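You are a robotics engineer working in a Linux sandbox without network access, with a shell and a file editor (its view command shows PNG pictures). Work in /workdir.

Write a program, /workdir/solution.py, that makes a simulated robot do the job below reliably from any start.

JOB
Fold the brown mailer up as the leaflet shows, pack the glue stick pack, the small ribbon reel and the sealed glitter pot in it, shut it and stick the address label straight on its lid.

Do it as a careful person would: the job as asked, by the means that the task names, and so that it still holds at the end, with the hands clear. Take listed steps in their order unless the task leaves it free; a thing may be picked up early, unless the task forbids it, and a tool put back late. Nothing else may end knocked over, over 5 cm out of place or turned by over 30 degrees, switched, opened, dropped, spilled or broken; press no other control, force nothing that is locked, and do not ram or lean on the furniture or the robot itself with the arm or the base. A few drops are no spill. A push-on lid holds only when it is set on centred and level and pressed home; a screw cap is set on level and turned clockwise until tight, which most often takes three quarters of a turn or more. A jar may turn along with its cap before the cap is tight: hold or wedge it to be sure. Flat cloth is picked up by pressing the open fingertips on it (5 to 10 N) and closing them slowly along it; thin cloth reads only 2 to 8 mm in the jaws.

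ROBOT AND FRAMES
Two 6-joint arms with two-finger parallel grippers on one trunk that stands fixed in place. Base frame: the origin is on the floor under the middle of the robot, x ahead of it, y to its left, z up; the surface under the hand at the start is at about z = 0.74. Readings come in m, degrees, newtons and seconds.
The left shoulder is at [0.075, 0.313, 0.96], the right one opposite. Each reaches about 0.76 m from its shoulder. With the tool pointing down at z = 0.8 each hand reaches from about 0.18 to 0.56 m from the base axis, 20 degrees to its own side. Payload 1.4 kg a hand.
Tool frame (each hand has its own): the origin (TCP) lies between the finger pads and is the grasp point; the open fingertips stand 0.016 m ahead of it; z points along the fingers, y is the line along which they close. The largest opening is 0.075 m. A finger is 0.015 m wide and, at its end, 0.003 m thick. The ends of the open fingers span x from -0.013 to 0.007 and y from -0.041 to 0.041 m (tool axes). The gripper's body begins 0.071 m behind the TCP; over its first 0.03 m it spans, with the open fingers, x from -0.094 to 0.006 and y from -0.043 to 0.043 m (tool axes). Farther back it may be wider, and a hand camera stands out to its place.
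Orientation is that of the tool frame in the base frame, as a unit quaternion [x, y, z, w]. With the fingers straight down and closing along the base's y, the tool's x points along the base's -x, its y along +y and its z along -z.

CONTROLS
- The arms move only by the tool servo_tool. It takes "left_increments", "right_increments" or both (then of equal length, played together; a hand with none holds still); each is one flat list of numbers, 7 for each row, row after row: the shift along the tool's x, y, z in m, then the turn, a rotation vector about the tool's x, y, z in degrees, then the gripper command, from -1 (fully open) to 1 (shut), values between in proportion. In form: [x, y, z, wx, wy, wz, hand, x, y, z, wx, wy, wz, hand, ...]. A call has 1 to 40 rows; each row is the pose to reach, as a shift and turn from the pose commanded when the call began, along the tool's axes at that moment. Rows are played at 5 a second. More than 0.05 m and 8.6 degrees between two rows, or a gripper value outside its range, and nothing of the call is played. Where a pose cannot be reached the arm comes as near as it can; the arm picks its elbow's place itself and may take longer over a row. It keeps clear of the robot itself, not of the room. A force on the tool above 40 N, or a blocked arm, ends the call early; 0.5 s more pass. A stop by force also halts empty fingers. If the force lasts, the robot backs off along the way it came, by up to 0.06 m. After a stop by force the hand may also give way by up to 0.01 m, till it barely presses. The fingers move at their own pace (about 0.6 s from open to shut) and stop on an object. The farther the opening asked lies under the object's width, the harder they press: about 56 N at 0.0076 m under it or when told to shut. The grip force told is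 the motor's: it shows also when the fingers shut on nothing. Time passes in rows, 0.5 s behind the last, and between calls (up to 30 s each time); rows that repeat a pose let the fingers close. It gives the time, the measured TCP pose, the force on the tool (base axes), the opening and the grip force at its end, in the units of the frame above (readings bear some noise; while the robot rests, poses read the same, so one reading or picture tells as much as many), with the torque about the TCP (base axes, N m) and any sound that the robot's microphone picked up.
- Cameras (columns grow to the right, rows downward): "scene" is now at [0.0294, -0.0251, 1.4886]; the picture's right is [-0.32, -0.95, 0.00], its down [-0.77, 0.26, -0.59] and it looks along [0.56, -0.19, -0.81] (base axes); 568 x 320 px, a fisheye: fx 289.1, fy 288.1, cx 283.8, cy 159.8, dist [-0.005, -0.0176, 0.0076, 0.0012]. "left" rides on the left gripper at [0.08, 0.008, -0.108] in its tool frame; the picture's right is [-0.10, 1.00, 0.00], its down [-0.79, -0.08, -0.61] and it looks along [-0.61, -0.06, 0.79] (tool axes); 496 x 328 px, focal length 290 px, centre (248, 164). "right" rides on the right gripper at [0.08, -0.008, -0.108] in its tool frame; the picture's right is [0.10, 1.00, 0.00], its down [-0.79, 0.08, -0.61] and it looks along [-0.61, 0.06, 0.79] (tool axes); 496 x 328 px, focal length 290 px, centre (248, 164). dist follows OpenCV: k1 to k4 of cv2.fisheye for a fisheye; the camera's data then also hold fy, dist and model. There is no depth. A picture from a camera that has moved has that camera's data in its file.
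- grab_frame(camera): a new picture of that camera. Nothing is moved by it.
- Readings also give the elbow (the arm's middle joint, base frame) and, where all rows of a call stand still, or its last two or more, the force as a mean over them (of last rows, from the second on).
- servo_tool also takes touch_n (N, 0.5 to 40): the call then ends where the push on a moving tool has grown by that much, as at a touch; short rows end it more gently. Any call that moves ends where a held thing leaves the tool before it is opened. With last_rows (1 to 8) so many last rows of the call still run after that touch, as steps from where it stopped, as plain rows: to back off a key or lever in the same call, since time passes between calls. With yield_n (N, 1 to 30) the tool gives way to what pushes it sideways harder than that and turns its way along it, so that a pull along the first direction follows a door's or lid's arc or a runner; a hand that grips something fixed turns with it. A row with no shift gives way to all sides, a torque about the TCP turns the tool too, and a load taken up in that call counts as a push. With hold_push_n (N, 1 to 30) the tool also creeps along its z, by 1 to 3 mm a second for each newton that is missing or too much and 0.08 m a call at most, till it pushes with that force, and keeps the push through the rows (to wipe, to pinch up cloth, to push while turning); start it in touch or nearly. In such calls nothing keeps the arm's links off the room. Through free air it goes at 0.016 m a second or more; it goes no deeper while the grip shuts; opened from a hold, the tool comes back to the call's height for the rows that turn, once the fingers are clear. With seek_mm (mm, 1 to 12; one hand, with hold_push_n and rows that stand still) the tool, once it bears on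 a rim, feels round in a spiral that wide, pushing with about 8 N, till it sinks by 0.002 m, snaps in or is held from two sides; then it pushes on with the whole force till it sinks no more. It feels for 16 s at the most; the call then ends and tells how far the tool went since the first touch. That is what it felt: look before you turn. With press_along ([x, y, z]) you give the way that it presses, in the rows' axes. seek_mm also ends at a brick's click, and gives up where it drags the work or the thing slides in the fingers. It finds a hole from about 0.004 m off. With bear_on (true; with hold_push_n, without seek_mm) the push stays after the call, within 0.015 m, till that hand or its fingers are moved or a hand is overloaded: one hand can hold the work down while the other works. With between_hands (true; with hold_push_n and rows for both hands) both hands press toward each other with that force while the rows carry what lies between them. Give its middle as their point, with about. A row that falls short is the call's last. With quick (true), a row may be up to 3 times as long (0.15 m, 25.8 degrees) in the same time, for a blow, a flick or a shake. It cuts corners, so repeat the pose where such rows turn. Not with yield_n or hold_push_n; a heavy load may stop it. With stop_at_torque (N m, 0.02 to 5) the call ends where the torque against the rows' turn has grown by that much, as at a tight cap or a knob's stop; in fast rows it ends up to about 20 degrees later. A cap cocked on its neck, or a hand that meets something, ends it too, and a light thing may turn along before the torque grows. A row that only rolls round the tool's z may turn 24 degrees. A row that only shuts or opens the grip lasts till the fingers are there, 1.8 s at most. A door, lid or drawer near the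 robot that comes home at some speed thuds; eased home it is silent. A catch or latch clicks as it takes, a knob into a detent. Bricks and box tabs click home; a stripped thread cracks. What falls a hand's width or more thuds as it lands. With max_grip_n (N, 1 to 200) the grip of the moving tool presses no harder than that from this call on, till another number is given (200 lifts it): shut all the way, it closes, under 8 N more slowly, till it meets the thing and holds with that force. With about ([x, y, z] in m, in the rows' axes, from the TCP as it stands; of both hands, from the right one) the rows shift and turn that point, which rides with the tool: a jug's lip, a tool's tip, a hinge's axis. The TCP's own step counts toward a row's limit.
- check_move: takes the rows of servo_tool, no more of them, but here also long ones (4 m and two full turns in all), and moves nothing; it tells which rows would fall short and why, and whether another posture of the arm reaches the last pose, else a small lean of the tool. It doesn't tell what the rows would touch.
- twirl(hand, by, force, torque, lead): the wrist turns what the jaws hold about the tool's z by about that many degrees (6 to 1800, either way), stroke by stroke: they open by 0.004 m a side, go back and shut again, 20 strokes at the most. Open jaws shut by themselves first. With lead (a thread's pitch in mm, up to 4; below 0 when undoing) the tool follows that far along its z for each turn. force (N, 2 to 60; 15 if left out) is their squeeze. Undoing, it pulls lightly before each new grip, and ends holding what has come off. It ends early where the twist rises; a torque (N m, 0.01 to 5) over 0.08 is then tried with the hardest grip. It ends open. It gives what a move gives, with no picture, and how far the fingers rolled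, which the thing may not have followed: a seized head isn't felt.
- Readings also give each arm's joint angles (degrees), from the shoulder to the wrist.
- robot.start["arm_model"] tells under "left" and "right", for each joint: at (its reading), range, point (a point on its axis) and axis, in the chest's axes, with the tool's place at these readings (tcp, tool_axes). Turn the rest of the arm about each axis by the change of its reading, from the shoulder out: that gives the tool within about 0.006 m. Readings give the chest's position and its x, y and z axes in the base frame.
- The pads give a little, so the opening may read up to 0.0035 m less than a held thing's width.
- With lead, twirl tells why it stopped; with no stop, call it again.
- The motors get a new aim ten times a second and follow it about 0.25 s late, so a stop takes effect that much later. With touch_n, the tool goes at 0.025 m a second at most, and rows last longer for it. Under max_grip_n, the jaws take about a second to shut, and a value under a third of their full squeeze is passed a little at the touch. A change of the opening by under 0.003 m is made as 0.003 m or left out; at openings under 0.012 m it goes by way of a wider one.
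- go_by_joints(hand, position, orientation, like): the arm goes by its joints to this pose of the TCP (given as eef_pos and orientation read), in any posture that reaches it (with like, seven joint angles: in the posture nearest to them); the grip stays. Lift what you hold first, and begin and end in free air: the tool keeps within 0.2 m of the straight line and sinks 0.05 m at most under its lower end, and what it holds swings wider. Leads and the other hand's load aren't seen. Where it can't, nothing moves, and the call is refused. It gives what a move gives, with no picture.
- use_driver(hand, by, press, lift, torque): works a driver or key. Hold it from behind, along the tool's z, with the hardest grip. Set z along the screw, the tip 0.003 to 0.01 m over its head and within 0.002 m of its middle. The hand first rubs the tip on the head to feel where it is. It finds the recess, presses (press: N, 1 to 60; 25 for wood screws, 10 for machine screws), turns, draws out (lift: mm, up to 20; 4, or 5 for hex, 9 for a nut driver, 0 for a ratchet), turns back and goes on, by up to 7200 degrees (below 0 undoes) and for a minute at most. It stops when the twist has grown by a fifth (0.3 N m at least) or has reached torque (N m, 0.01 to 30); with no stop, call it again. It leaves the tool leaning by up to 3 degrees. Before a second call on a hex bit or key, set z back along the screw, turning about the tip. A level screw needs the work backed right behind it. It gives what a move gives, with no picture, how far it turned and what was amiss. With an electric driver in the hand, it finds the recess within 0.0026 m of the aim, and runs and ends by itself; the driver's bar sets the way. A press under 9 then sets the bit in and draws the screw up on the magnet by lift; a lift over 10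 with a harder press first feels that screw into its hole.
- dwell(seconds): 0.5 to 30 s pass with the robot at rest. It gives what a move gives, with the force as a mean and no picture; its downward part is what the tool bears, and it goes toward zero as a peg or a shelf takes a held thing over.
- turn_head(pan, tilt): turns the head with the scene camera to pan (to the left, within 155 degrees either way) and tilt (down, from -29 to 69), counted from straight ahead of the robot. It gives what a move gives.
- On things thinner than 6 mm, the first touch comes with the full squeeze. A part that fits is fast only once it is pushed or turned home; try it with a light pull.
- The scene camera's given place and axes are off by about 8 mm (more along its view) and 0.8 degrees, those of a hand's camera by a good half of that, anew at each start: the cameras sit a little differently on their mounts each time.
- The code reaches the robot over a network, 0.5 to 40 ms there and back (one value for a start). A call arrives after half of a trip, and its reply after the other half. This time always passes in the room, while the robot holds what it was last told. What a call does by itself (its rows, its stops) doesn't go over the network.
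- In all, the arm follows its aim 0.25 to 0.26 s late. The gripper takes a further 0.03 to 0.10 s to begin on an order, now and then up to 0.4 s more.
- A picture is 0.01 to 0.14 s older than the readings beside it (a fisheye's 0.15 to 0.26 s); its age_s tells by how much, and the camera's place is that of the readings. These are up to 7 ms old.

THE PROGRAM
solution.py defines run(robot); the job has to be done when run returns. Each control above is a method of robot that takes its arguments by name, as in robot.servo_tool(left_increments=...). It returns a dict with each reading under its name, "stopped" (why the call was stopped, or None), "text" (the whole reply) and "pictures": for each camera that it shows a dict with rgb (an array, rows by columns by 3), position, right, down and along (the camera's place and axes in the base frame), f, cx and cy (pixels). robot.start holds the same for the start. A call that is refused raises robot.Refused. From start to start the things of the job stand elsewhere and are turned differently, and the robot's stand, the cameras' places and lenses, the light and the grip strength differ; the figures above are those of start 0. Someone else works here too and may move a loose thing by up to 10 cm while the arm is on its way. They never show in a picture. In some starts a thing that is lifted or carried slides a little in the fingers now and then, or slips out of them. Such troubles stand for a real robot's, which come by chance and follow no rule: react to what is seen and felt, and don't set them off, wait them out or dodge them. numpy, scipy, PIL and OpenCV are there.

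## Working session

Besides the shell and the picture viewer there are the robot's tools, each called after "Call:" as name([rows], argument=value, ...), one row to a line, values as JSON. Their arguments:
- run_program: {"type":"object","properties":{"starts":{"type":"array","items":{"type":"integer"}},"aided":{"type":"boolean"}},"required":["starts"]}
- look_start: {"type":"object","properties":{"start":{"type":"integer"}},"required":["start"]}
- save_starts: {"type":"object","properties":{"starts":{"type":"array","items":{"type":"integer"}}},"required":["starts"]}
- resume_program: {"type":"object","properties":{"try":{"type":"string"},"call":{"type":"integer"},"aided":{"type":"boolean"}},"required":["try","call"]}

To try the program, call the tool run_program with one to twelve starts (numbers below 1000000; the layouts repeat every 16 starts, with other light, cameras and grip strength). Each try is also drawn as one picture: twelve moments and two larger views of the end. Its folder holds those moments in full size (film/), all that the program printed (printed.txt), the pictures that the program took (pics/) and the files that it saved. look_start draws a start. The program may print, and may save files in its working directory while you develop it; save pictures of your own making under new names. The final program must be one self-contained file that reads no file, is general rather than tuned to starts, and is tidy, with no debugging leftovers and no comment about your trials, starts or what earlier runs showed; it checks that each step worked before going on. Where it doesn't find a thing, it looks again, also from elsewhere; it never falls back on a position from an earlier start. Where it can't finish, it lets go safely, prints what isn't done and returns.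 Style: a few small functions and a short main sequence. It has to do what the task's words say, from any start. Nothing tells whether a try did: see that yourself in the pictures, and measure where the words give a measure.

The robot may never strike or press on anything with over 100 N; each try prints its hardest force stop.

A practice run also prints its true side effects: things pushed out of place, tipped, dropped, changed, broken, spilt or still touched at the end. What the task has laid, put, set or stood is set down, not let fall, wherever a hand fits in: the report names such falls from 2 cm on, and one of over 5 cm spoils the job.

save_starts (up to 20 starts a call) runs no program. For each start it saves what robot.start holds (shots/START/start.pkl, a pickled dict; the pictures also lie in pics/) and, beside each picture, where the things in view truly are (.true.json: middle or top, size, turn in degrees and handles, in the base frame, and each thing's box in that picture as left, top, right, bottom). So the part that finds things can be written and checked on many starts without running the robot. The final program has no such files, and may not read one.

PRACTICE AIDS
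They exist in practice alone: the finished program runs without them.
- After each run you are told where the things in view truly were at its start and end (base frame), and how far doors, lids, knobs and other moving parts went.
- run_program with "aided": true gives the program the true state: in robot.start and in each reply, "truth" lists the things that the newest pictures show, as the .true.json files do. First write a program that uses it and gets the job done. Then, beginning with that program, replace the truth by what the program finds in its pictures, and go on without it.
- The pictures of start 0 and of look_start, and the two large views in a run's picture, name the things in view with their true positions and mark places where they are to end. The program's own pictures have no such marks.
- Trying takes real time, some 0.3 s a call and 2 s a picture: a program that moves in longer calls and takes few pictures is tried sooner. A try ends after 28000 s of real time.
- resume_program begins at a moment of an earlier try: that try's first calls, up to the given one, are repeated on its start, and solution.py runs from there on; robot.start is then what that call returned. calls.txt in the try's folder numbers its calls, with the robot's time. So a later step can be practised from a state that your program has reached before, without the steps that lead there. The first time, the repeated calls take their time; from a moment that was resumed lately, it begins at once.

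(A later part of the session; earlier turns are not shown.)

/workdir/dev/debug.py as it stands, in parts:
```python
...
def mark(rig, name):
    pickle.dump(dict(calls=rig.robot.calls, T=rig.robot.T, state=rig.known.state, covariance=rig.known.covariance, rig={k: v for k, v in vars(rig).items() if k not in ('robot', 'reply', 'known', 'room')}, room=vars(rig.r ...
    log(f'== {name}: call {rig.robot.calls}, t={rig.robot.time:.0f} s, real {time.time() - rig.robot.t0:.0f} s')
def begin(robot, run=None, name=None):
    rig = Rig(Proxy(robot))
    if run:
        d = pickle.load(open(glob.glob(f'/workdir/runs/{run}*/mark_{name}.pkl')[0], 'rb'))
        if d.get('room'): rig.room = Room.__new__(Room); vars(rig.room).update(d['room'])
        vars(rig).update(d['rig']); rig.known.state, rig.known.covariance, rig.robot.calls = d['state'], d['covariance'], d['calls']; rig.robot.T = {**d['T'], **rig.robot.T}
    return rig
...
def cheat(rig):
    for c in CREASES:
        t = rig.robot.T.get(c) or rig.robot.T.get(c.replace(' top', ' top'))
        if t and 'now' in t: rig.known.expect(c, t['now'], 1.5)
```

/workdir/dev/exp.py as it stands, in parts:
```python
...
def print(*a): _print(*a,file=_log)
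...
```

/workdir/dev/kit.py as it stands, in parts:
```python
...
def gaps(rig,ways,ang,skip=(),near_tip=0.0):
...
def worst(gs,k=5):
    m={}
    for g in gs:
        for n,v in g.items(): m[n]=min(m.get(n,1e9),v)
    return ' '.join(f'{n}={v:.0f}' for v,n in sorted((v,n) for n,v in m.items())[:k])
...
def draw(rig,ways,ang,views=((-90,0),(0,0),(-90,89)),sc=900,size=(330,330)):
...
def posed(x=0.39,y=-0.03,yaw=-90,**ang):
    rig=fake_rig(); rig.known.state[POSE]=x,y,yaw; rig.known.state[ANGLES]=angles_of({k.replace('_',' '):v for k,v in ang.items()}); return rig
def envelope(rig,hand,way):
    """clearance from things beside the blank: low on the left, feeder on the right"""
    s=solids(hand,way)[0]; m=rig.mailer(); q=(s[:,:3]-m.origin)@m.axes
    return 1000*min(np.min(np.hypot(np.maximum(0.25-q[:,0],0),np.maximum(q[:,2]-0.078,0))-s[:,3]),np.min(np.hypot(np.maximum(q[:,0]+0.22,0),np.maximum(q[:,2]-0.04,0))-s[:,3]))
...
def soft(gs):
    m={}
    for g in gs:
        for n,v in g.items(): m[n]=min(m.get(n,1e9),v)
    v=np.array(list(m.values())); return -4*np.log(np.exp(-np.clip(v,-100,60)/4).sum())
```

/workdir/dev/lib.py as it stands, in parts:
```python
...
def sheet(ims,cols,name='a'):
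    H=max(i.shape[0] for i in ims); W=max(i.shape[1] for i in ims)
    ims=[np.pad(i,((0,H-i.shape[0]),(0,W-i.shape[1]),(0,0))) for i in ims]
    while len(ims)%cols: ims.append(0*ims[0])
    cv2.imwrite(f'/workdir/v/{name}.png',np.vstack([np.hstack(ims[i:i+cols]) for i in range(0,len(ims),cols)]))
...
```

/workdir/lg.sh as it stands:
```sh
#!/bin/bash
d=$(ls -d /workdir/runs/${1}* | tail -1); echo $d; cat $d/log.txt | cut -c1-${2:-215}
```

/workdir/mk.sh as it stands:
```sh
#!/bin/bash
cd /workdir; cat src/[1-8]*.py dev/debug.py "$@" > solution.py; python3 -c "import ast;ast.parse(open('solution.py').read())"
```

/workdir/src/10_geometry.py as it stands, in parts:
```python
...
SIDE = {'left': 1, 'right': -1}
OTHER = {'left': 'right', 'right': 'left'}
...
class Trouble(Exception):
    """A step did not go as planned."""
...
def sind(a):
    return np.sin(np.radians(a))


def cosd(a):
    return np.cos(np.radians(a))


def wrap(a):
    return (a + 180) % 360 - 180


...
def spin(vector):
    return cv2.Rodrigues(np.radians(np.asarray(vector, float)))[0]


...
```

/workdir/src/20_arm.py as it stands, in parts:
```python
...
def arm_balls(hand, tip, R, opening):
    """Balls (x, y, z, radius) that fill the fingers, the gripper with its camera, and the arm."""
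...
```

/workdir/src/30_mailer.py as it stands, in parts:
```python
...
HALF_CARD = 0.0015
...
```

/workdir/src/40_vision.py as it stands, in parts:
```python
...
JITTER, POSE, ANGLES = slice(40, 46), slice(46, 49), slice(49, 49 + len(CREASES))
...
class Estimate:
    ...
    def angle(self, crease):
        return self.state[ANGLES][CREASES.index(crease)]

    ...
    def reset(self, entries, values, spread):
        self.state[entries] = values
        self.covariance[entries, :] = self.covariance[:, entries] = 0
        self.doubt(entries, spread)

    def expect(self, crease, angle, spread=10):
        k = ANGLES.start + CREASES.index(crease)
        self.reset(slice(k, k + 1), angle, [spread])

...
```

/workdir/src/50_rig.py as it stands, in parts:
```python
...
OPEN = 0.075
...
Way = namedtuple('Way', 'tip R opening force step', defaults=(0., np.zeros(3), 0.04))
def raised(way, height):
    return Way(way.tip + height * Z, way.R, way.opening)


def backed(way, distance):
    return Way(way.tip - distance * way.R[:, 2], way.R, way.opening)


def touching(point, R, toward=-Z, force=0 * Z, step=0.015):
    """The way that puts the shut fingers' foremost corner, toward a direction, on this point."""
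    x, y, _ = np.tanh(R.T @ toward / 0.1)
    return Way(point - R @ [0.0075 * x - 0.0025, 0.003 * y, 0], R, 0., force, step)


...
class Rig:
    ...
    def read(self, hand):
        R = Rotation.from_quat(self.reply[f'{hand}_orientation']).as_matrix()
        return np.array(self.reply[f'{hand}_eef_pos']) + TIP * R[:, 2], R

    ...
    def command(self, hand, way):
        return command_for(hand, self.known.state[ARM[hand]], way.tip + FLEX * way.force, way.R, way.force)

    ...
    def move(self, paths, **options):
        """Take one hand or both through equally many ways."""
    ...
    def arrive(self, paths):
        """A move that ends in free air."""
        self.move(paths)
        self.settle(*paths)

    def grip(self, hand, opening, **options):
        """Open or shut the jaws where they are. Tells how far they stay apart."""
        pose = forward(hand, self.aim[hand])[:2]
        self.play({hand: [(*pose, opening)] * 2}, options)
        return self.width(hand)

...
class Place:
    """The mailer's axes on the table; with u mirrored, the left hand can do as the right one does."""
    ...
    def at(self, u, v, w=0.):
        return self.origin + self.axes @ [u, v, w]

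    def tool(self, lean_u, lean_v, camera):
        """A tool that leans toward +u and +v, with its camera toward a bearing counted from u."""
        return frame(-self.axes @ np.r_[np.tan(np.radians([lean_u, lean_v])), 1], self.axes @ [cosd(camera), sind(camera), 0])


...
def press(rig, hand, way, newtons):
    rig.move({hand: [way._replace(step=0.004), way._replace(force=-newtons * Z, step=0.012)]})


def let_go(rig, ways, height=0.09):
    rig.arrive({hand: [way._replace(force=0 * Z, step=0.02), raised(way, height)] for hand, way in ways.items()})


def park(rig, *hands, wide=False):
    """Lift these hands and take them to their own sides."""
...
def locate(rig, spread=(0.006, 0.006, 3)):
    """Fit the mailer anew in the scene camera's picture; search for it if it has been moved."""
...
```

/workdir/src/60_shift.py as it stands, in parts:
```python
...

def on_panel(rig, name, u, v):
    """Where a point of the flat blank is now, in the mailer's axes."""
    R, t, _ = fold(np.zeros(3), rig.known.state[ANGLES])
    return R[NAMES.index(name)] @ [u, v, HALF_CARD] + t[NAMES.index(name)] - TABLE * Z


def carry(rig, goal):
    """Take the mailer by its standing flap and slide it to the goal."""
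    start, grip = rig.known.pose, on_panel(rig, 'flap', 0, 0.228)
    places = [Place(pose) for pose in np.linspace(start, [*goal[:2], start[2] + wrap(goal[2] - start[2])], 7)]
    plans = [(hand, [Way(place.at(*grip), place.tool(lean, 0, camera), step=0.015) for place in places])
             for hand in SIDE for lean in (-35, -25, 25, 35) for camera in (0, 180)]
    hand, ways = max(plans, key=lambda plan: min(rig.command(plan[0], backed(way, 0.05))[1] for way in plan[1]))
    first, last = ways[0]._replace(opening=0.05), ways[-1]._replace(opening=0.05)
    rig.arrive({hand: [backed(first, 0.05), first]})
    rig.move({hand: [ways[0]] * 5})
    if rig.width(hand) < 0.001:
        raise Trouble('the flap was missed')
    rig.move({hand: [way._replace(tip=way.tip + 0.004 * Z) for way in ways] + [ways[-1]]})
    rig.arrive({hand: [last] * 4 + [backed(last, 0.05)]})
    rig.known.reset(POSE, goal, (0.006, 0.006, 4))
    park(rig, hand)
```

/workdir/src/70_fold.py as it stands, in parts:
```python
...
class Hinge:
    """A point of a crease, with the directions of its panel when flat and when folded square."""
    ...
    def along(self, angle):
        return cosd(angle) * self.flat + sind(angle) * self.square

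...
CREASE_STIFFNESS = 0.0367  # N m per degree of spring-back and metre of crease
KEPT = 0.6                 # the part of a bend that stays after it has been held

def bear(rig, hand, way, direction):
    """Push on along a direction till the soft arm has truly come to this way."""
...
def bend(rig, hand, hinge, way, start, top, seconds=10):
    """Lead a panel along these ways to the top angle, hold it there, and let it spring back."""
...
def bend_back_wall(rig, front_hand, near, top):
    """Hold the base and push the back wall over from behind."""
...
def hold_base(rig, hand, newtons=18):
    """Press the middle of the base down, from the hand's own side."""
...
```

```bash
cd /workdir; ./lg.sh
```

```text
/workdir/runs/057_start9
58 arrive: r(3 225 57) e(1 -0 -1) F(-1 1 -0) w0 | (390 23 741) 176 t0 back=26 front=18
59 bend: r(1 -5 42) e(-2 -13 10) F(2 6 14) w0 | (390 23 741) 176 t0 back=144 flap=-2 front=18 LbackE=-19 RbackE=-19
60 bear: r(1 -6 40) e(-2 -12 12) F(2 6 13) w0 | (390 23 741) 176 t0 back=147 flap=-3 front=18 LbackE=-28 lid=-4 RbackE=-28
61 bear: r(1 -7 39) e(-2 -11 13) F(1 7 15) w0 | (390 23 741) 176 t0 back=148 flap=-3 front=18 LbackE=-31 lid=-5 RbackE=-31
62 wait 10 | (390 24 741) 176 t0 back=152 flap=-4 front=18 LbackE=-49 lid=-10 RbackE=-49
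63 arrive: r(3 115 149) e(0 3 -2) F(-0 0 -0) w0 | (390 24 741) 176 t0 back=90 front=18 LbackE=-25
64 arrive: l(1 -83 42) e(-1 -3 -0) F(0 1 -1) w0 | (390 24 741) 176 t0 back=90 front=18
65 arrive: l(168 -264 189) e(2 3 -1) F(1 1 -1) w0 r(124 327 191) e(-1 -5 1) F(1 -1 -0) w0 | (390 24 741) 176 t0 back=90 front=18 RbackE=-25
66   look scene ok n209 0.82  (397 22 176) front=18~1 back=91~1 LbackE=-25~1 RbackE=-49~1 | (390 24 741) 176 t0 front=18 RbackE=-25
== back: call 66, t=0 s, real 66 s
67 arrive: r(0 50 180) e(0 2 2) F(1 -0 0) w50 | (390 24 741) 176 t0 back=90 front=18 LbackE=-25 RbackE=-25
68 carry: r(0 47 177) e(0 -1 -1) F(-0 2 1) w2 | (391 25 742) 176 t0 back=91 front=18 LbackE=-25 RbackE=-25
69 carry: r(-44 38 178) e(-1 -1 0) F(3 1 -1) w2 | (383 -17 742) -90 t0 back=90 front=18 LbackE=-25 RbackE=-25
70 arrive: r(-48 66 217) e(-3 -2 -2) F(0 -0 0) w50 | (383 -17 741) -90 t0 back=90 front=18 LbackE=-25 RbackE=-25
71 arrive: r(284 -144 191) e(4 -4 1) F(0 -0 0) w50 | (383 -17 741) -90 t0 
72   look scene ok n292 0.88  (390 -19 -90) front=18~1 back=90~1 LbackE=-25~1 RbackE=-49~1 | (383 -17 741) -90 t0 
== carried: call 72, t=0 s, real 95 s
73 arrive: r(63 30 32) e(-9 12 10) F(1 -1 -1) w0 l(51 -88 28) e(1 0 6) F(-0 -0 1) w30 | (382 -16 741) -89 t0 back=80 front=14 RbackE=-25
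74 press: r(79 3 0) e(7 -16 -9) F(0 -1 24) w0 | (381 -17 741) -89 t0 back=80 front=14 RbackE=-25
75 bend_front_wall: l(58 -85 18) e(8 4 8) F(-1 0 2) w30 | (381 -17 741) -89 t0 back=80 front=4 RbackE=-25
76 bend: l(25 5 13) e(-37 10 -26) F(-4 -4 6) w30 | (381 -16 741) -89 t0 back=80 front=11 RbackE=-25
77 bear: l(19 -17 14) e(-43 2 -45) F(0 0 -1) w30 | (381 -16 741) -89 t0 back=80 front=11 RbackE=-25
78 bear: l(19 -17 14) e(-43 2 -45) F(1 -0 -1) w30 | (382 -16 741) -89 t0 back=80 front=11 RbackE=-25
79 bear: l(19 -17 14) e(-43 2 -45) F(0 -0 -0) w30 | (382 -16 741) -89 t0 back=80 front=11 RbackE=-25
80 wait 10 | (382 -16 741) -89 t0 back=80 front=11 RbackE=-25
81 arrive: l(18 -84 100) e(1 -1 -2) F(2 1 -2) w30 | (382 -16 741) -89 t0 back=80 front=11 RbackE=-25
82 arrive: r(77 14 94) e(5 -5 -5) F(-1 -1 -1) w0 | (382 -17 741) -88 t0 back=80 front=11 RbackE=-25
83 arrive: l(-320 -139 191) e(-1 0 1) F(1 -2 -1) w30 r(279 -141 189) e(-2 1 -1) F(-1 2 0) w0 | (382 -17 741) -88 t0 
84   look scene ok n304 0.92  (390 -18 -88) front=11~1 back=80~1 LbackE=-26~1 RbackE=-25~1 | (382 -17 741) -88 t0 
== front: call 84, t=0 s, real 169 s
['address label', 'back', 'brown mailer', 'flap', 'front', 'glue stick pack', 'inside', 'label feeder', 'left back ear', 'left front ear', 'left inner', 'left outer', 'left top', 'left wing', 'lid', 'order parts boa
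```

```bash
cd /workdir; cat dev/k5.py dev/k4.py; ls runs/057*/film; cat > dev/k8.py <<'E'
exec(open('/workdir/dev/kit.py').read())
rig=posed(0.39,-0.019,back=90,front=18)
mailer,hinge=rig.mailer(),Hinge(rig,'front',0.055)
hold = touching(mailer.at(0.08, 0.017, 0.003), mailer.tool(37, -8, 181))
def way(angle, **options):
    push = hinge.push(angle, 0.042, mailer.tool(-42, -25, 168), opening=0.03, **options)
    return push._replace(tip=push.tip + 0.011 * (hinge.along(angle) - hinge.along(max(angle, 62))))
first=way(18,effort=0); first=first._replace(tip=first.tip+0.008*hinge.flat)
A={'back':90,'front':18,'back ear':-25}
for h in 0.09,0.05,0.012,0:
    print(h,worst([gaps(rig,{'left':raised(first,h),'right':raised(hold,h)},A)],7))
sheet(draw(rig,{'left':raised(first,.012),'right':raised(hold,.012)},A),3)
E
python3 dev/k8.py
```

```text
__name__='x'; exec(open('/workdir/dev/k4.py').read())
import multiprocessing as mp
def f(p):
    pen=max(0,abs(p[0])-72)+max(0,p[1]-82)+max(0,p[2]-35)+max(0,-28-p[7]-10)+max(0,p[7]+24)+0.03*abs(p[0]-p[1])+0.2*max(0,abs(p[8]-180)-15)
    return ev(p)-pen
def go(a):
    x,b=optimise(f,a,[15,6,5,5,5,15,6,3,6],260); return x,b
for a in ([70,78,14,38,0,180,-30,-28,180],[20,78,14,45,-15,-10,-25,-28,180],[20,78,20,40,-20,270,-25,-28,180],[-40,78,14,45,-15,30,-20,-28,180]):
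    x,b=go(a); ev(x,1)
exec(open('/workdir/dev/kit.py').read())
def front_ways(rig,p,top=152):
    mailer,hinge=rig.mailer(),Hinge(rig,'front',p[0]/1000)
    hold=touching(mailer.at(p[1]/1000,p[2]/1000,0.003),mailer.tool(p[3],p[4],p[5]),force=-20*Z)
    def way(angle,**o):
        push=hinge.push(angle,0.042,mailer.tool(p[6],p[7],p[8]),opening=0.03,**o)
        return push._replace(tip=push.tip+0.011*(hinge.along(angle)-hinge.along(max(angle,62))))
    return hold,[(a,way(a)) for a in (20,60,90,120,top)]
def ev(p,show=False):
    gs=[]
    for x,y in ((0.38,-0.16),(0.41,-0.14),(0.41,0.02),(0.38,0.02)):
        rig=posed(x,y,back=92,front=20); hold,ws=front_ways(rig,p)
        for a,w in ws:
            g=gaps(rig,{'right':hold,'left':w},{'back':93,'front':a},[('l','front'),('l','right front ear')]); g['env']=min(envelope(rig,'right',hold),envelope(rig,'left',w)); gs.append(g)
    if show: print(np.round(p),worst(gs,10))
    return soft(gs)
if __name__=='__main__':
    p=[70,70,14,32,0,180,-30,-28,180]; ev(p,1)
    for q in ([70,70,14,32,-8,180,-30,-28,180],[60,80,16,35,-10,200,-30,-28,180],[30,70,16,35,-10,270,-30,-28,180],[30,70,16,35,-10,0,-30,-28,180],[0,70,16,35,-15,-10,-30,-28,180],[-40,60,16,35,-15,-10,-20,-28,180]): ev(q,1)
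00_102s.png
01_108s.png
02_121s.png
03_128s.png
04_128s.png
05_137s.png
06_157s.png
07_167s.png
08_170s.png
09_180s.png
10_207s.png
11_207s.png
0.09 r:Rwing=13 r:joint=16 r:lid=25 r:flap=30 l:joint=44 l:stand=45 r:stand=45
0.05 r:Rwing=4 r:joint=16 r:lid=25 r:back=26 r:RbackE=27 l:front=29 r:flap=39
0.012 l:front=-1 r:Rwing=4 r:joint=16 r:table=19 r:back=22 r:RbackE=22 r:lid=25
0 l:front=3 r:Rwing=6 r:table=7 r:joint=16 l:table=17 r:back=21 r:RbackE=21
```

View /workdir/runs/057_start9/film.png

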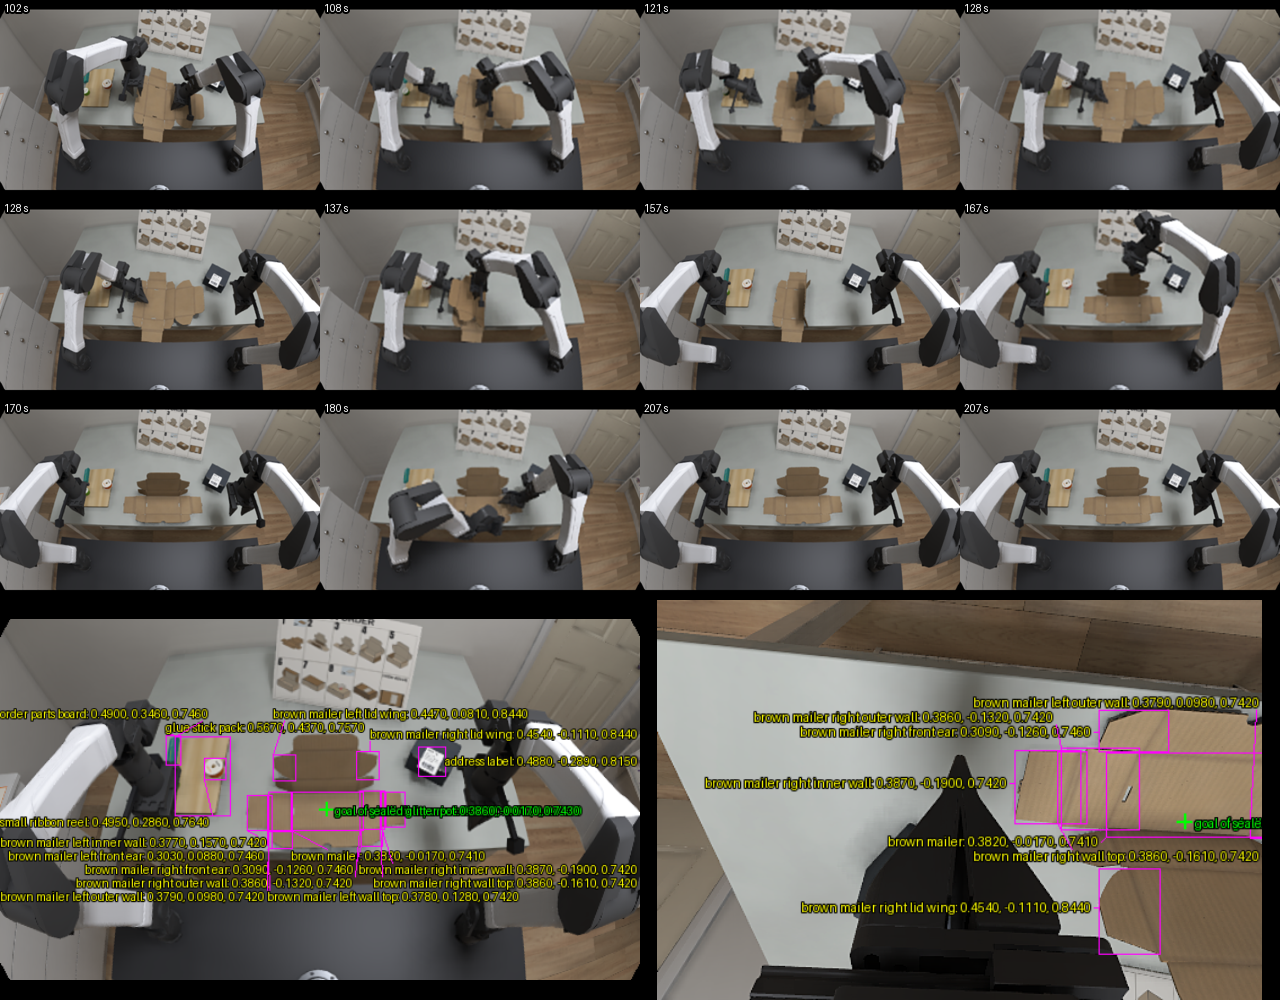

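```bash
cd /workdir
cat > dev/k9.py <<'E'
exec(open('/workdir/dev/kit.py').read())
def front_ways(rig,p,top=152):
    mailer,hinge=rig.mailer(),Hinge(rig,'front',p[0]/1000)
    hold=touching(mailer.at(p[1]/1000,p[2]/1000,0.003),mailer.tool(p[3],p[4],p[5]),force=-20*Z)
    def way(angle,**o):
        push=hinge.push(angle,0.042,mailer.tool(p[6],p[7],p[8]),opening=np.interp(angle,(40,110),(0.05,0.02)),**o)
        return push._replace(tip=push.tip+0.011*(hinge.along(angle)-hinge.along(max(angle,62))))
    return hold,[(a,way(a)) for a in (20,60,90,120,top)]
rigs=[posed(x,y,back=78,front=20) for x,y in ((0.38,-0.16),(0.41,0.02),(0.38,0.02))]
def ev(p,show=False):
    gs=[]
    for rig in rigs:
        hold,ws=front_ways(rig,p)
        for a,w in ws:
            g=gaps(rig,{'right':hold,'left':w},{'back':80,'front':a,'back ear':-20},[('l','front'),('l','right front ear')]); g['env']=min(envelope(rig,'right',hold),envelope(rig,'left',w)); g['r:table']+=8; g['l:table']+=5; gs.append(g)
        gs.append(gaps(rig,{'right':raised(hold._replace(force=0*Z),0.05)},{'back':80,'front':20})); gs[-1].pop('r:table')
    if show: print(np.round(p),worst(gs,10))
    return soft(gs)
ev([70,70,14,32,0,180,-30,-28,180],1)
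ev([70,80,18,34,-3,180,-30,-28,180],1)
ev([65,80,22,34,-3,180,-32,-28,180],1)
ev([65,82,22,35,0,170,-32,-28,180],1)
ev([65,82,22,35,0,190,-32,-28,180],1)
ev([62,82,24,35,-3,180,-34,-28,180],1)
E
time python3 dev/k9.py
```

```text
[ 70  70  14  32   0 180 -30 -28 180] wrists=-6 hands=2 r:joint=4 r:RfrontE=5 r:Rwing=6 r:front=6 r:table=17 r:back=22 r:RbackE=23 r:lid=24
[ 70  80  18  34  -3 180 -30 -28 180] wrists=-1 r:joint=7 hands=10 r:RfrontE=11 r:Rwing=11 r:front=12 r:table=16 env=20 r:RbackE=24 r:back=24
[ 65  80  22  34  -3 180 -32 -28 180] r:joint=7 r:Rwing=8 wrists=9 hands=13 r:RfrontE=14 r:front=15 r:table=16 env=20 r:RbackE=20 r:back=20
[ 65  82  22  35   0 170 -32 -28 180] r:joint=-6 r:RfrontE=10 env=14 r:Rwing=14 r:flap=15 r:front=15 r:table=16 r:lid=17 hands=17 r:RbackE=20
[ 65  82  22  35   0 190 -32 -28 180] hands=2 r:Rwing=2 wrists=8 env=14 r:table=16 r:front=16 r:RfrontE=17 r:RbackE=19 r:joint=20 r:back=20
[ 62  82  24  35  -3 180 -34 -28 180] r:joint=7 r:Rwing=8 hands=14 r:table=15 env=15 r:RfrontE=17 r:front=18 r:RbackE=19 wrists=20 r:back=20
real	0m1.268s
user	0m1.295s
sys	0m0.088s
```

```bash
cd /workdir; python3 - <<'E'
import re
def get(t,name):
    m=re.search(r'^def '+name+r'\(.*?(?=^def |^class |\Z)',t,re.S|re.M); return m.group(0)
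s=open('src/60_shift.py').read()
s=s.replace(get(s,'carry'),'').replace(get(s,'on_panel'),'').rstrip()+'\n'
open('src/60_shift.py','w').write(s)
s=open('src/70_fold.py').read()
s=s.replace(get(s,'bend_front_wall'),'''def carry(rig, hand, hold, goal):
    """Take the standing flap and lean it back to make room; then take the holding hand off and slide the mailer to the goal."""
    start = rig.known.pose
    places = [Place(pose) for pose in np.linspace(start, [*goal[:2], start[2] + wrap(goal[2] - start[2])], 7)]

    def way(place, back, lean, camera):
        return Way(place.at(0, 0.0515 + 0.177 * cosd(back), 0.177 * sind(back)), spin((back - 90) * place.u) @ place.tool(lean, 0, camera), step=0.015)

    tool = max(((lean, camera) for lean in (-35, -25, 25, 35) for camera in (0, 180)),
               key=lambda tool: min(rig.command(hand, backed(way(place, LEANING, *tool), 0.05))[1] for place in places))
    first = way(places[0], rig.known.angle('back'), *tool)._replace(opening=OPEN)
    rig.arrive({hand: [backed(first, 0.05), first]})
    if rig.grip(hand, 0) < 0.001:
        raise Trouble('the flap was missed')
    ways = [way(place, LEANING, *tool) for place in places]
    rig.move({hand: ways[:1]})
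    rig.arrive({OTHER[hand]: [hold._replace(step=0.02), backed(hold, 0.06)]})
    park(rig, OTHER[hand])
    rig.move({hand: [way._replace(tip=way.tip + 0.004 * Z) for way in ways] + ways[-1:]})
    rig.grip(hand, 0.04)
    rig.arrive({hand: [backed(ways[-1]._replace(opening=0.04), 0.05)]})
    rig.known.reset(POSE, goal, (0.006, 0.006, 4))
    rig.known.expect('back', LEANING, 4)
    park(rig, hand)


def bend_front_wall(rig, top):
    """Hold the base and push the front wall over with the pad of an open hand."""
    mailer, hinge, now = rig.mailer(), Hinge(rig, 'front', 0.065), rig.known.angle('front')
    hold = touching(mailer.at(0.082, 0.022, 0.003), mailer.tool(35, -3, 179))

    def way(angle, **options):
        push = hinge.push(angle, 0.042, mailer.tool(-32, -28, 180), opening=np.interp(angle, (40, 110), (0.05, 0.02)), **options)
        return push._replace(tip=push.tip + 0.011 * (hinge.along(angle) - hinge.along(max(angle, 62))))

    first = way(now, effort=0)
    first = first._replace(tip=first.tip + 0.012 * hinge.flat)
    outside = hold._replace(tip=hold.tip + 0.04 * mailer.u - 0.02 * mailer.v + 0.06 * Z)
    rig.arrive({'right': [raised(outside, 0.05), outside, raised(hold, 0.012)], 'left': [raised(first, h) for h in (0.1, 0.05, 0.02)]})
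    press(rig, 'right', hold, 20)
    rig.move({'left': [first._replace(step=0.004)]})
    bend(rig, 'left', hinge, way, now, top)
    rig.arrive({'right': [hold._replace(step=0.02), outside, raised(outside, 0.05)]})


''')
s=s.replace("KEPT = 0.6 ","LEANING = 76               # the back wall rests at this angle till the side walls are rolled\nKEPT = 0.6 ")
open('src/70_fold.py','w').write(s)
E
cat > dev/r18.py <<'E'
def test(robot):
    rig = begin(robot, '056', 'held')
    mailer = rig.mailer()
    hold = touching(mailer.at(0, -0.035, 0.003), mailer.tool(0, -52, 0))
    bend_back_wall(rig, 'left', 1, 146)
    mark(rig, 'back')
    carry(rig, 'right', hold, np.array([0.39, -0.02, -90]))
    rig.known.expect('left back ear', -20, 8); rig.known.expect('right back ear', -20, 8)
    locate(rig)
    mark(rig, 'carried')
    bend_front_wall(rig, 146)
    cheat(rig); park(rig, *SIDE); locate(rig)
    mark(rig, 'front')
E
./mk.sh dev/r18.py
```

```text
(no output)
```

Call:
resume_program(try="056_start9", call=57, aided=true)

```text
start 9: the program ran to its end; ended at 161 s after 10 calls; force stops 0; side effects: order box flap is still touched; picture: runs/058_start9/film.png
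truly, at the start (base frame, m): brown mailer middle [0.428, 0.02, 0.741], turned -122.0 degrees; glue stick pack middle [0.567, 0.437, 0.757], turned -169.0 degrees; brown mailer inside top [0.431, 0.018, 0.743], turned -122.0 degrees; small ribbon reel middle [0.495, 0.286, 0.764], turned 36.0 degrees; sealed glitter pot middle [0.448, 0.405, 0.765], turned 146.0 degrees; address label middle [0.488, -0.289, 0.815], turned -122.0 degrees; label feeder middle [0.527, -0.314, 0.777], turned -122.0 degrees; brown mailer right inner wall middle [0.336, -0.128, 0.741], turned to -0.0 degrees (shut 90.0, open 0.0); brown mailer right wall top middle [0.351, -0.103, 0.741], turned to -0.0 degrees (shut 90.0, open 0.0); order parts board middle [0.49, 0.346, 0.746], turned -90.0 degrees; brown mailer right back ear middle [0.436, -0.112, 0.741], turned to 0.0 degrees (shut 90.0, open 0.0); brown mailer right outer wall middle [0.367, -0.078, 0.741], turned to -0.0 degrees (shut 90.0, open 0.0); brown mailer right lid wing middle [0.509, -0.144, 0.741], turned to 0.0 degrees (shut 90.0, open 0.0); brown mailer right front ear middle [0.306, -0.031, 0.741], turned to -0.0 degrees (shut 90.0, open 0.0)
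truly, at the end (base frame, m): brown mailer middle [0.39, 0.024, 0.742], turned 176.0 degrees; glue stick pack middle [0.567, 0.437, 0.757], turned -169.0 degrees; brown mailer inside top [0.39, 0.02, 0.743], turned 176.0 degrees; small ribbon reel middle [0.495, 0.286, 0.764], turned 36.0 degrees; sealed glitter pot middle [0.448, 0.405, 0.765], turned 146.0 degrees; address label middle [0.488, -0.289, 0.815], turned -122.0 degrees; brown mailer tuck flap middle [0.384, -0.069, 0.912], turned to -0.7 degrees (shut 90.0, open 0.0); brown mailer lid middle [0.385, -0.052, 0.842], turned to -0.0 degrees (shut 90.0, open 0.0); brown mailer right lid wing middle [0.289, -0.046, 0.842], turned to 0.3 degrees (shut 90.0, open 0.0); brown mailer left lid wing middle [0.481, -0.058, 0.842], turned to 0.1 degrees (shut 90.0, open 0.0); brown mailer back wall middle [0.386, -0.034, 0.767], turned to 76.3 degrees (shut 90.0, open 0.0); brown mailer right back ear middle [0.28, -0.032, 0.765], turned to -15.0 degrees (shut 90.0, open 0.0); brown mailer left back ear middle [0.492, -0.046, 0.765], turned to -15.0 degrees (shut 90.0, open 0.0); brown mailer right outer wall middle [0.275, 0.031, 0.742], turned to 0.1 degrees (shut 90.0, open 0.0); brown mailer left outer wall middle [0.505, 0.016, 0.742], turned to 0.2 degrees (shut 90.0, open 0.0); brown mailer front wall middle [0.395, 0.1, 0.75], turned to 18.4 degrees (shut 90.0, open 0.0)
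truly, parts that move: brown mailer right inner wall turns from 90 (shut) to 0 (open) degrees: -0 at the start, -0 to 0.1 on the way, 0.1 at the end; brown mailer right wall top turns from 90 (shut) to 0 (open) degrees: -0 at the start, -0.1 to -0 on the way, -0.1 at the end; brown mailer right back ear turns from 90 (shut) to 0 (open) degrees: 0 at the start, -31.5 to 0.2 on the way, -15 at the end; brown mailer right outer wall turns from 90 (shut) to 0 (open) degrees: -0 at the start, -0 to 1 on the way, 0.1 at the end; brown mailer right lid wing turns from 90 (shut) to 0 (open) degrees: 0 at the start, 0 to 0.3 on the way, 0.3 at the end; brown mailer right front ear turns from 90 (shut) to 0 (open) degrees: -0 at the start, -0 to -0 on the way, 0 at the end; brown mailer front wall turns from 90 (shut) to 0 (open) degrees: 18.4 at the start, 18.4 to 18.4 on the way, 18.4 at the end; brown mailer left front ear turns from 90 (shut) to 0 (open) degrees: 0 at the start, 0 to 0 on the way, 0 at the end
```

```bash
cd /workdir; ./lg.sh
```

```text
/workdir/runs/058_start9
58 arrive: r(3 224 58) e(1 -1 -1) F(-0 1 0) w0 | (390 23 741) 176 t0 back=26 front=18
59 bend: r(0 -2 41) e(-2 -11 8) F(2 6 13) w0 | (390 23 741) 176 t0 back=144 front=18 LbackE=-18 RbackE=-18
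60 bear: r(0 -4 39) e(-2 -10 9) F(2 6 12) w0 | (390 23 741) 176 t0 back=146 flap=-2 front=18 LbackE=-26 lid=-3 RbackE=-26
61 wait 10 | (390 24 741) 176 t0 back=148 flap=-2 front=18 LbackE=-32 lid=-5 RbackE=-32
62 arrive: r(-0 115 148) e(-3 2 -2) F(-0 0 -1) w0 | (390 24 741) 176 t0 back=87 front=18 LbackE=-15 RbackE=-15
== back: call 62, t=152 s, real 68 s
63 arrive: r(1 58 179) e(1 -1 2) F(-1 -1 2) w75 | (390 24 741) 176 t0 back=87 front=18 LbackE=-15 RbackE=-15
64 grip r(1 59 177) F(0 -0 -0) w2.0 | (390 24 741) 176 t0 back=87 front=18 LbackE=-15 RbackE=-15
65 carry: r(2 94 172) e(2 -0 0) F(-2 -2 2) w2 | (390 24 741) 176 t0 back=76 front=18 LbackE=-15
66 arrive: l(1 -83 44) e(-1 -3 2) F(-3 -1 -2) w0 | (390 24 742) 176 t0 back=76 front=18
67 arrive: l(168 -265 189) e(2 2 -1) F(-2 1 0) w0 | (390 24 742) 176 t0 back=76 front=18 LbackE=-15 RbackE=-15
   !! a pose is out of reach {'right': [60, 63, 58, 49, 35, 15, -18, -16]}
67 carry: r(2 94 172) e(91 58 -0) F(-1 0 3) w2 | (390 24 742) 176 t0 back=76 front=18 LbackE=-15 RbackE=-15
Traceback (most recent call last):
  File "solution.py", line 1149, in run
    try: test(robot)
         ~~~~^^^^^^^
  File "solution.py", line 1161, in test
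    carry(rig, 'right', hold, np.array([0.39, -0.02, -90]))
    ~~~~~^^^^^^^^^^^^^^^^^^^^^^^^^^^^^^^^^^^^^^^^^^^^^^^^^^
  File "solution.py", line 957, in carry
    rig.move({hand: [way._replace(tip=way.tip + 0.004 * Z) for way in ways] + ways[-1:]})
    ~~~~~~~~^^^^^^^^^^^^^^^^^^^^^^^^^^^^^^^^^^^^^^^^^^^^^^^^^^^^^^^^^^^^^^^^^^^^^^^^^^^^^
  File "solution.py", line 1109, in _dbg_move
    try: _move(rig, paths, *a, **k)
         ~~~~~^^^^^^^^^^^^^^^^^^^^^
  File "solution.py", line 541, in move
    raise Trouble('a pose is out of reach')
<run_path>.Trouble: a pose is out of reach
```

```bash
cd /workdir; cat > dev/k10.py <<'E'
exec(open('/workdir/dev/kit.py').read())
rig=posed()
def way(place, back, at, lean, camera,r=0.177):
    return Way(place.at(at, 0.0515 + r * cosd(back), r * sind(back)), spin((back - 90) * place.u) @ place.tool(lean, 0, camera))
for at,lean,cam in itertools.product((0.03,0.05),(35,45,55),(0,180)):
    o=[]
    for pose in ((0.36,0.0,180),(0.41,0.05,172),(0.38,0.0,225),(0.38,-0.16,-90),(0.41,-0.16,-90),(0.38,0.02,-90),(0.41,0.02,-90)):
        w=way(Place(pose),76,at,lean,cam); o.append(f"{rig.command('right',w)[1]:4.0f}/{rig.command('right',backed(w,0.04))[1]:3.0f}")
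    w=way(Place((0.36,0,180)),76,at,lean,cam); B=arm_balls('right',backed(w,0.04).tip,w.R,0)[18:]
    print(at,lean,cam,*o,'minx',(B[:-12,0]-B[:-12,3]).min().round(3))
E
python3 dev/k10.py
```

```text
0.03 35 0   44/ 46   59/ 55   57/ 49   -4/-20  -21/-25   -5/-13  -26/-39 minx -0.031
0.03 35 180  -10/ -6    1/  4  -46/-42    3/ -9   -6/-26    5/  8    6/ -7 minx -0.033
0.03 45 0   35/ 37   52/ 52   58/ 58   -2/-16  -14/-27   18/  6   -2/-13 minx -0.043
0.03 45 180   -8/ -2    2/  7  -50/-46    5/ -7   -3/-18    4/ 10    6/ 11 minx -0.021
0.03 55 0   27/ 28   45/ 44   46/ 44   -1/-15  -11/-30   33/ 22   24/ 11 minx -0.042
0.03 55 180   -8/  1    2/  9  -56/-52    5/ -7   -2/-16    1/  9    3/ 10 minx -0.006
0.05 35 0   41/ 44   57/ 53   57/ 49   -6/-23  -22/-27   -0/-12  -21/-34 minx -0.04
0.05 35 180   -6/ -1    4/  8  -44/-40    0/-12   -8/-27    8/  7    8/ -6 minx -0.031
0.05 45 0   33/ 35   50/ 51   54/ 54   -5/-20  -18/-29   17/  5   -2/-10 minx -0.047
0.05 45 180   -3/  4    6/ 12  -48/-44    1/-10   -6/-25    8/ 13    9/  9 minx -0.017
0.05 55 0   26/ 28   44/ 41   42/ 41   -5/-20  -16/-32   30/ 19   21/  8 minx -0.04
0.05 55 180   -3/  8    6/ 15  -54/-49    1/-11   -6/-22    6/ 14    7/ 15 minx -0.002
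```

```bash
cd /workdir; cat > dev/k10.py <<'E'
exec(open('/workdir/dev/kit.py').read())
rig=posed()
def way(place, back, at, lean, camera,r=0.177):
    return Way(place.at(at, 0.0515 + r * cosd(back), r * sind(back)), spin((back - 90) * place.u) @ place.tool(lean, 0, camera))
for hand,at,lean,cam,r,back in [('right',at,lean,0,r,b) for at,r in((0,.18),(0.05,.18),(0.105,.115)) for lean in (25,35,50) for b in (90,76)]+[('left',at,lean,cam,r,90) for at,r in ((0,.18),(-.05,.18)) for lean in (-35,-50,35) for cam in (0,180)]:
    o=[]
    for pose in ((0.36,0.0,180),(0.41,0.05,172),(0.38,0.0,225),(0.38,-0.16,-90),(0.41,-0.16,-90),(0.38,0.02,-90),(0.41,0.02,-90)):
        w=way(Place(pose),back,at,lean,cam,r); o.append(f"{rig.command(hand,w)[1]:4.0f}/{rig.command(hand,backed(w,0.04))[1]:3.0f}")
    print(hand,at,lean,cam,back,*o)
E
python3 dev/k10.py
```

```text
right 0 25 0 90   40/ 32   30/ 22   44/ 37   24/ 15   21/ 12   24/ 16   16/  6
right 0 25 0 76   55/ 47   52/ 45   37/ 30   -8/-25  -19/-34  -37/-52  -62/-77
right 0 35 0 90   51/ 42   41/ 33   60/ 54   28/ 18   24/ 14   36/ 29   31/ 23
right 0 35 0 76   48/ 50   63/ 55   55/ 48   -2/-19  -19/-23  -11/-23  -37/-49
right 0 50 0 90   50/ 48   46/ 44   53/ 50   31/ 19   27/ 16   46/ 44   45/ 43
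right 0 50 0 76   35/ 35   52/ 51   59/ 57    3/-10   -7/-25   27/ 16    1/ -6
right 0.05 25 0 90   39/ 31   30/ 22   47/ 40   22/ 12   18/  9   26/ 18   21/ 12
right 0.05 25 0 76   50/ 45   53/ 45   41/ 33   -9/-28  -22/-31  -18/-34  -44/-60
right 0.05 35 0 90   48/ 39   39/ 31   60/ 54   22/ 12   19/  9   36/ 28   31/ 23
right 0.05 35 0 76   41/ 44   57/ 53   56/ 48   -7/-28  -23/-27   -3/-13  -22/-36
right 0.05 50 0 90   46/ 43   43/ 41   42/ 41   20/  9   17/  6   43/ 42   43/ 38
right 0.05 50 0 76   30/ 32   47/ 48   49/ 48   -6/-21  -18/-30   23/ 11   11/ -7
right 0.105 25 0 90   52/ 42   43/ 35   50/ 52   28/ 22   28/ 19   40/ 33   36/ 28
right 0.105 25 0 76   34/ 36   51/ 53   57/ 49    6/ -4   -1/-17   12/  2   -0/-13
right 0.105 35 0 90   46/ 48   49/ 40   39/ 39   22/ 17   22/ 16   47/ 39   43/ 35
right 0.105 35 0 76   27/ 30   46/ 47   45/ 47    5/ -6   -2/-18   21/ 11   12/ -0
right 0.105 50 0 90   38/ 39   40/ 39   23/ 21   10/  4   12/  5   40/ 39   40/ 39
right 0.105 50 0 76   19/ 22   40/ 42   29/ 28    0/-12   -7/-25   32/ 21   25/ 13
left 0 -35 0 90  -79/-106  -97/-126  -17/-32  -18/-16  -16/-14    3/  7    5/  9
left 0 -35 180 90  -41/-69  -50/-81  -18/-28   -7/ -6  -27/-27   36/ 28   31/ 23
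left 0 -50 0 90 -105/-134 -126/-158  -23/-43  -23/-20  -21/-17    3/  9    5/ 10
left 0 -50 180 90  -75/-106  -89/-123  -24/-40   45/ 49   23/ 30   44/ 42   43/ 39
left 0 35 0 90   40/ 32   51/ 44  -16/-21 -173/-201 -189/-217  -40/-68  -60/-87
left 0 35 180 90   -1/  3  -22/-19  -16/-22 -220/-246 -235/-261  -75/-102  -94/-120
left -0.05 -35 0 90 -118/-145 -142/-170  -33/-54  -14/-11  -11/ -9   12/ 16   13/ 17
left -0.05 -35 180 90  -77/-105  -92/-123  -23/-44   24/ 22   -2/ -2   35/ 26   30/ 22
left -0.05 -50 0 90 -146/-175 -171/-203  -47/-68  -17/-14  -15/-11   13/ 21   14/ 21
left -0.05 -50 180 90 -114/-145 -133/-167  -38/-60   51/ 50   47/ 46   41/ 36   41/ 32
left -0.05 35 0 90   39/ 32   48/ 43   -8/-17 -134/-162 -151/-178  -35/-38  -33/-55
left -0.05 35 180 90   -8/ -5  -27/-25   -3/-17 -178/-205 -194/-220  -39/-65  -59/-84
```

```bash
cd /workdir; python3 - <<'E'
import re
def get(t,name):
    m=re.search(r'^def '+name+r'\(.*?(?=^def |^class |\Z)',t,re.S|re.M); return m.group(0)
s=open('src/70_fold.py').read()
s=s.replace(get(s,'carry'),'''def carry(rig, goal):
    """Take the mailer by its standing flap and slide it to the goal."""
    start, back = rig.known.pose, rig.known.angle('back')
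    places = [Place(pose) for pose in np.linspace(start, [*goal[:2], start[2] + wrap(goal[2] - start[2])], 7)]
    ways = [Way(place.at(0, 0.0515 + 0.177 * cosd(back), 0.177), place.tool(38, 0, 0), step=0.015) for place in places]
    first, last = ways[0]._replace(opening=OPEN), ways[-1]._replace(opening=0.04)
    rig.arrive({'right': [backed(first, 0.05), first]})
    if rig.grip('right', 0) < 0.001:
        raise Trouble('the flap was missed')
    rig.move({'right': [way._replace(tip=way.tip + 0.004 * Z) for way in ways] + ways[-1:]})
    rig.grip('right', last.opening)
    rig.arrive({'right': [backed(last, 0.05)]})
    rig.known.reset(POSE, goal, (0.006, 0.006, 4))
    park(rig, 'right')


def nudge(rig, hand, hinge, radius, R, end):
    """Push a wall to an angle at which the friction of its crease will keep it."""
    start = rig.known.angle(hinge.crease)
    sense = np.sign(end - start)

    def way(angle, gap=0., moment=0.):
        normal = sense * hinge.along(angle + 90)
        return touching(hinge.point + radius * hinge.along(angle) - (HALF_CARD + gap) * normal, R, normal, moment / radius * normal)

    first, last = way(start, 0.022), way(end, 0, 0.12)
    rig.arrive({hand: [backed(first, 0.06), first]})
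    rig.move({hand: [way(start), last]})
    bear(rig, hand, last, sense * hinge.along(end + 90))
    rig.arrive({hand: [first, backed(first, 0.06)]})
    rig.known.expect(hinge.crease, end, 3)


def lean_lid(rig):
    hold = hold_base(rig, 'left', 12)
    nudge(rig, 'right', Hinge(rig, 'back', 0.05), 0.13, rig.mailer().tool(30, -30, 270), LEANING)
    let_go(rig, {'left': hold})


''')
open('src/70_fold.py','w').write(s)
E
cat > dev/r18.py <<'E'
def test(robot):
    rig = begin(robot, '057', 'carried')
    rig.grip('right', 0)
    lean_lid(rig)
    park(rig, *SIDE); locate(rig)
    mark(rig, 'leant')
    bend_front_wall(rig, 146)
    cheat(rig); park(rig, *SIDE); locate(rig)
    mark(rig, 'front')
E
./mk.sh dev/r18.py; cat > dev/k11.py <<'E'
exec(open('/workdir/dev/kit.py').read())
rig=posed(0.39,-0.02,back=90); o=rig.mailer('left')
hold=touching(o.at(0.02,-0.003,0.003),o.tool(35,-20,-10),force=-12*Z)
h=Hinge(rig,'back',0.05)
for tl in (30,-30,270),(35,-30,0),(40,-25,300),(40,-25,330):
  for a,gap in (90,0.022),(76,0):
    n=-h.along(a+90); w=touching(h.point+0.13*h.along(a)-(0.0015+gap)*n,rig.mailer().tool(*tl),n)
    print(tl,a,worst([gaps(rig,{'left':hold,'right':x},{'back':a,'front':20}) for x in (w,backed(w,0.06))],6))
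E
python3 dev/k11.py
```

```text
(30, -30, 270) 90 r:flap=2 r:lid=11 r:Rwing=14 l:flap=24 l:table=24 l:lid=33
(30, -30, 270) 76 r:lid=-1 r:flap=-1 r:Rwing=6 l:table=24 l:front=37 l:stand=45
(35, -30, 0) 90 r:lid=22 hands=22 l:flap=24 l:table=24 r:flap=27 r:Rwing=30
(35, -30, 0) 76 r:lid=-0 r:flap=10 r:Rwing=16 hands=19 l:table=24 l:front=37
(40, -25, 300) 90 r:flap=-1 r:lid=12 r:Rwing=16 l:flap=24 l:table=24 l:lid=33
(40, -25, 300) 76 r:flap=-1 r:lid=-1 r:Rwing=6 l:table=24 l:front=37 l:stand=45
(40, -25, 330) 90 r:flap=12 r:lid=20 l:flap=24 r:Rwing=24 l:table=24 l:lid=33
(40, -25, 330) 76 r:lid=1 r:flap=4 r:Rwing=8 l:table=24 l:front=37 l:stand=45
```

```bash
cd /workdir; sed -i "s/0.13, rig.mailer().tool(30, -30, 270), LEANING/0.13, rig.mailer().tool(42, -30, 0), LEANING/" src/70_fold.py; ./mk.sh dev/r18.py
```

```text
(no output)
```

Call:
resume_program(try="057_start9", call=72, aided=true)

```text
start 9: the program ran to its end; ended at 227 s after 20 calls; force stops 0; side effects: none; picture: runs/059_start9/film.png
truly, at the start (base frame, m): brown mailer middle [0.428, 0.02, 0.741], turned -122.0 degrees; glue stick pack middle [0.567, 0.437, 0.757], turned -169.0 degrees; brown mailer inside top [0.431, 0.018, 0.743], turned -122.0 degrees; small ribbon reel middle [0.495, 0.286, 0.764], turned 36.0 degrees; sealed glitter pot middle [0.448, 0.405, 0.765], turned 146.0 degrees; address label middle [0.488, -0.289, 0.815], turned -122.0 degrees; label feeder middle [0.527, -0.314, 0.777], turned -122.0 degrees; brown mailer right inner wall middle [0.336, -0.128, 0.741], turned to -0.0 degrees (shut 90.0, open 0.0); brown mailer right wall top middle [0.351, -0.103, 0.741], turned to -0.0 degrees (shut 90.0, open 0.0); order parts board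 middle [0.49, 0.346, 0.746], turned -90.0 degrees; brown mailer right back ear middle [0.436, -0.112, 0.741], turned to 0.0 degrees (shut 90.0, open 0.0); brown mailer right outer wall middle [0.367, -0.078, 0.741], turned to -0.0 degrees (shut 90.0, open 0.0); brown mailer right lid wing middle [0.509, -0.144, 0.741], turned to 0.0 degrees (shut 90.0, open 0.0); brown mailer right front ear middle [0.306, -0.031, 0.741], turned to -0.0 degrees (shut 90.0, open 0.0)
truly, at the end (base frame, m): brown mailer middle [0.386, -0.017, 0.741], turned -91.0 degrees; glue stick pack middle [0.567, 0.437, 0.757], turned -169.0 degrees; brown mailer inside top [0.39, -0.017, 0.743], turned -91.0 degrees; small ribbon reel middle [0.495, 0.286, 0.764], turned 36.0 degrees; address label middle [0.488, -0.289, 0.815], turned -122.0 degrees; brown mailer right front ear middle [0.325, -0.122, 0.766], turned to -16.7 degrees (shut 90.0, open 0.0); brown mailer right inner wall middle [0.383, -0.191, 0.742], turned to 0.1 degrees (shut 90.0, open 0.0); brown mailer right wall top middle [0.383, -0.162, 0.742], turned to -0.1 degrees (shut 90.0, open 0.0); brown mailer left inner wall middle [0.389, 0.157, 0.742], turned to -0.0 degrees (shut 90.0, open 0.0); brown mailer left front ear middle [0.329, 0.09, 0.766], turned to -16.7 degrees (shut 90.0, open 0.0); brown mailer right outer wall middle [0.384, -0.132, 0.742], turned to 0.2 degrees (shut 90.0, open 0.0); brown mailer right lid wing middle [0.462, -0.114, 0.842], turned to 0.3 degrees (shut 90.0, open 0.0); brown mailer left wall top middle [0.389, 0.128, 0.742], turned to 0.0 degrees (shut 90.0, open 0.0); order parts board middle [0.49, 0.346, 0.746], turned -90.0 degrees; brown mailer left outer wall middle [0.388, 0.098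, 0.742], turned to 0.2 degrees (shut 90.0, open 0.0); brown mailer right back ear middle [0.451, -0.123, 0.764], turned to -25.0 degrees (shut 90.0, open 0.0)
truly, parts that move: brown mailer right inner wall turns from 90 (shut) to 0 (open) degrees: -0 at the start, -0 to 0.1 on the way, 0.1 at the end; brown mailer right wall top turns from 90 (shut) to 0 (open) degrees: -0 at the start, -0.1 to -0 on the way, -0.1 at the end; brown mailer right back ear turns from 90 (shut) to 0 (open) degrees: 0 at the start, -49 to 0.2 on the way, -25 at the end; brown mailer right outer wall turns from 90 (shut) to 0 (open) degrees: -0 at the start, -0 to 1 on the way, 0.2 at the end; brown mailer right lid wing turns from 90 (shut) to 0 (open) degrees: 0 at the start, 0 to 0.3 on the way, 0.3 at the end; brown mailer right front ear turns from 90 (shut) to 0 (open) degrees: -0 at the start, -35.4 to -0 on the way, -16.7 at the end; brown mailer front wall turns from 90 (shut) to 0 (open) degrees: 18.4 at the start, 18.4 to 148.6 on the way, 88.2 at the end; brown mailer left front ear turns from 90 (shut) to 0 (open) degrees: 0 at the start, -35.4 to 0 on the way, -16.7 at the end
```

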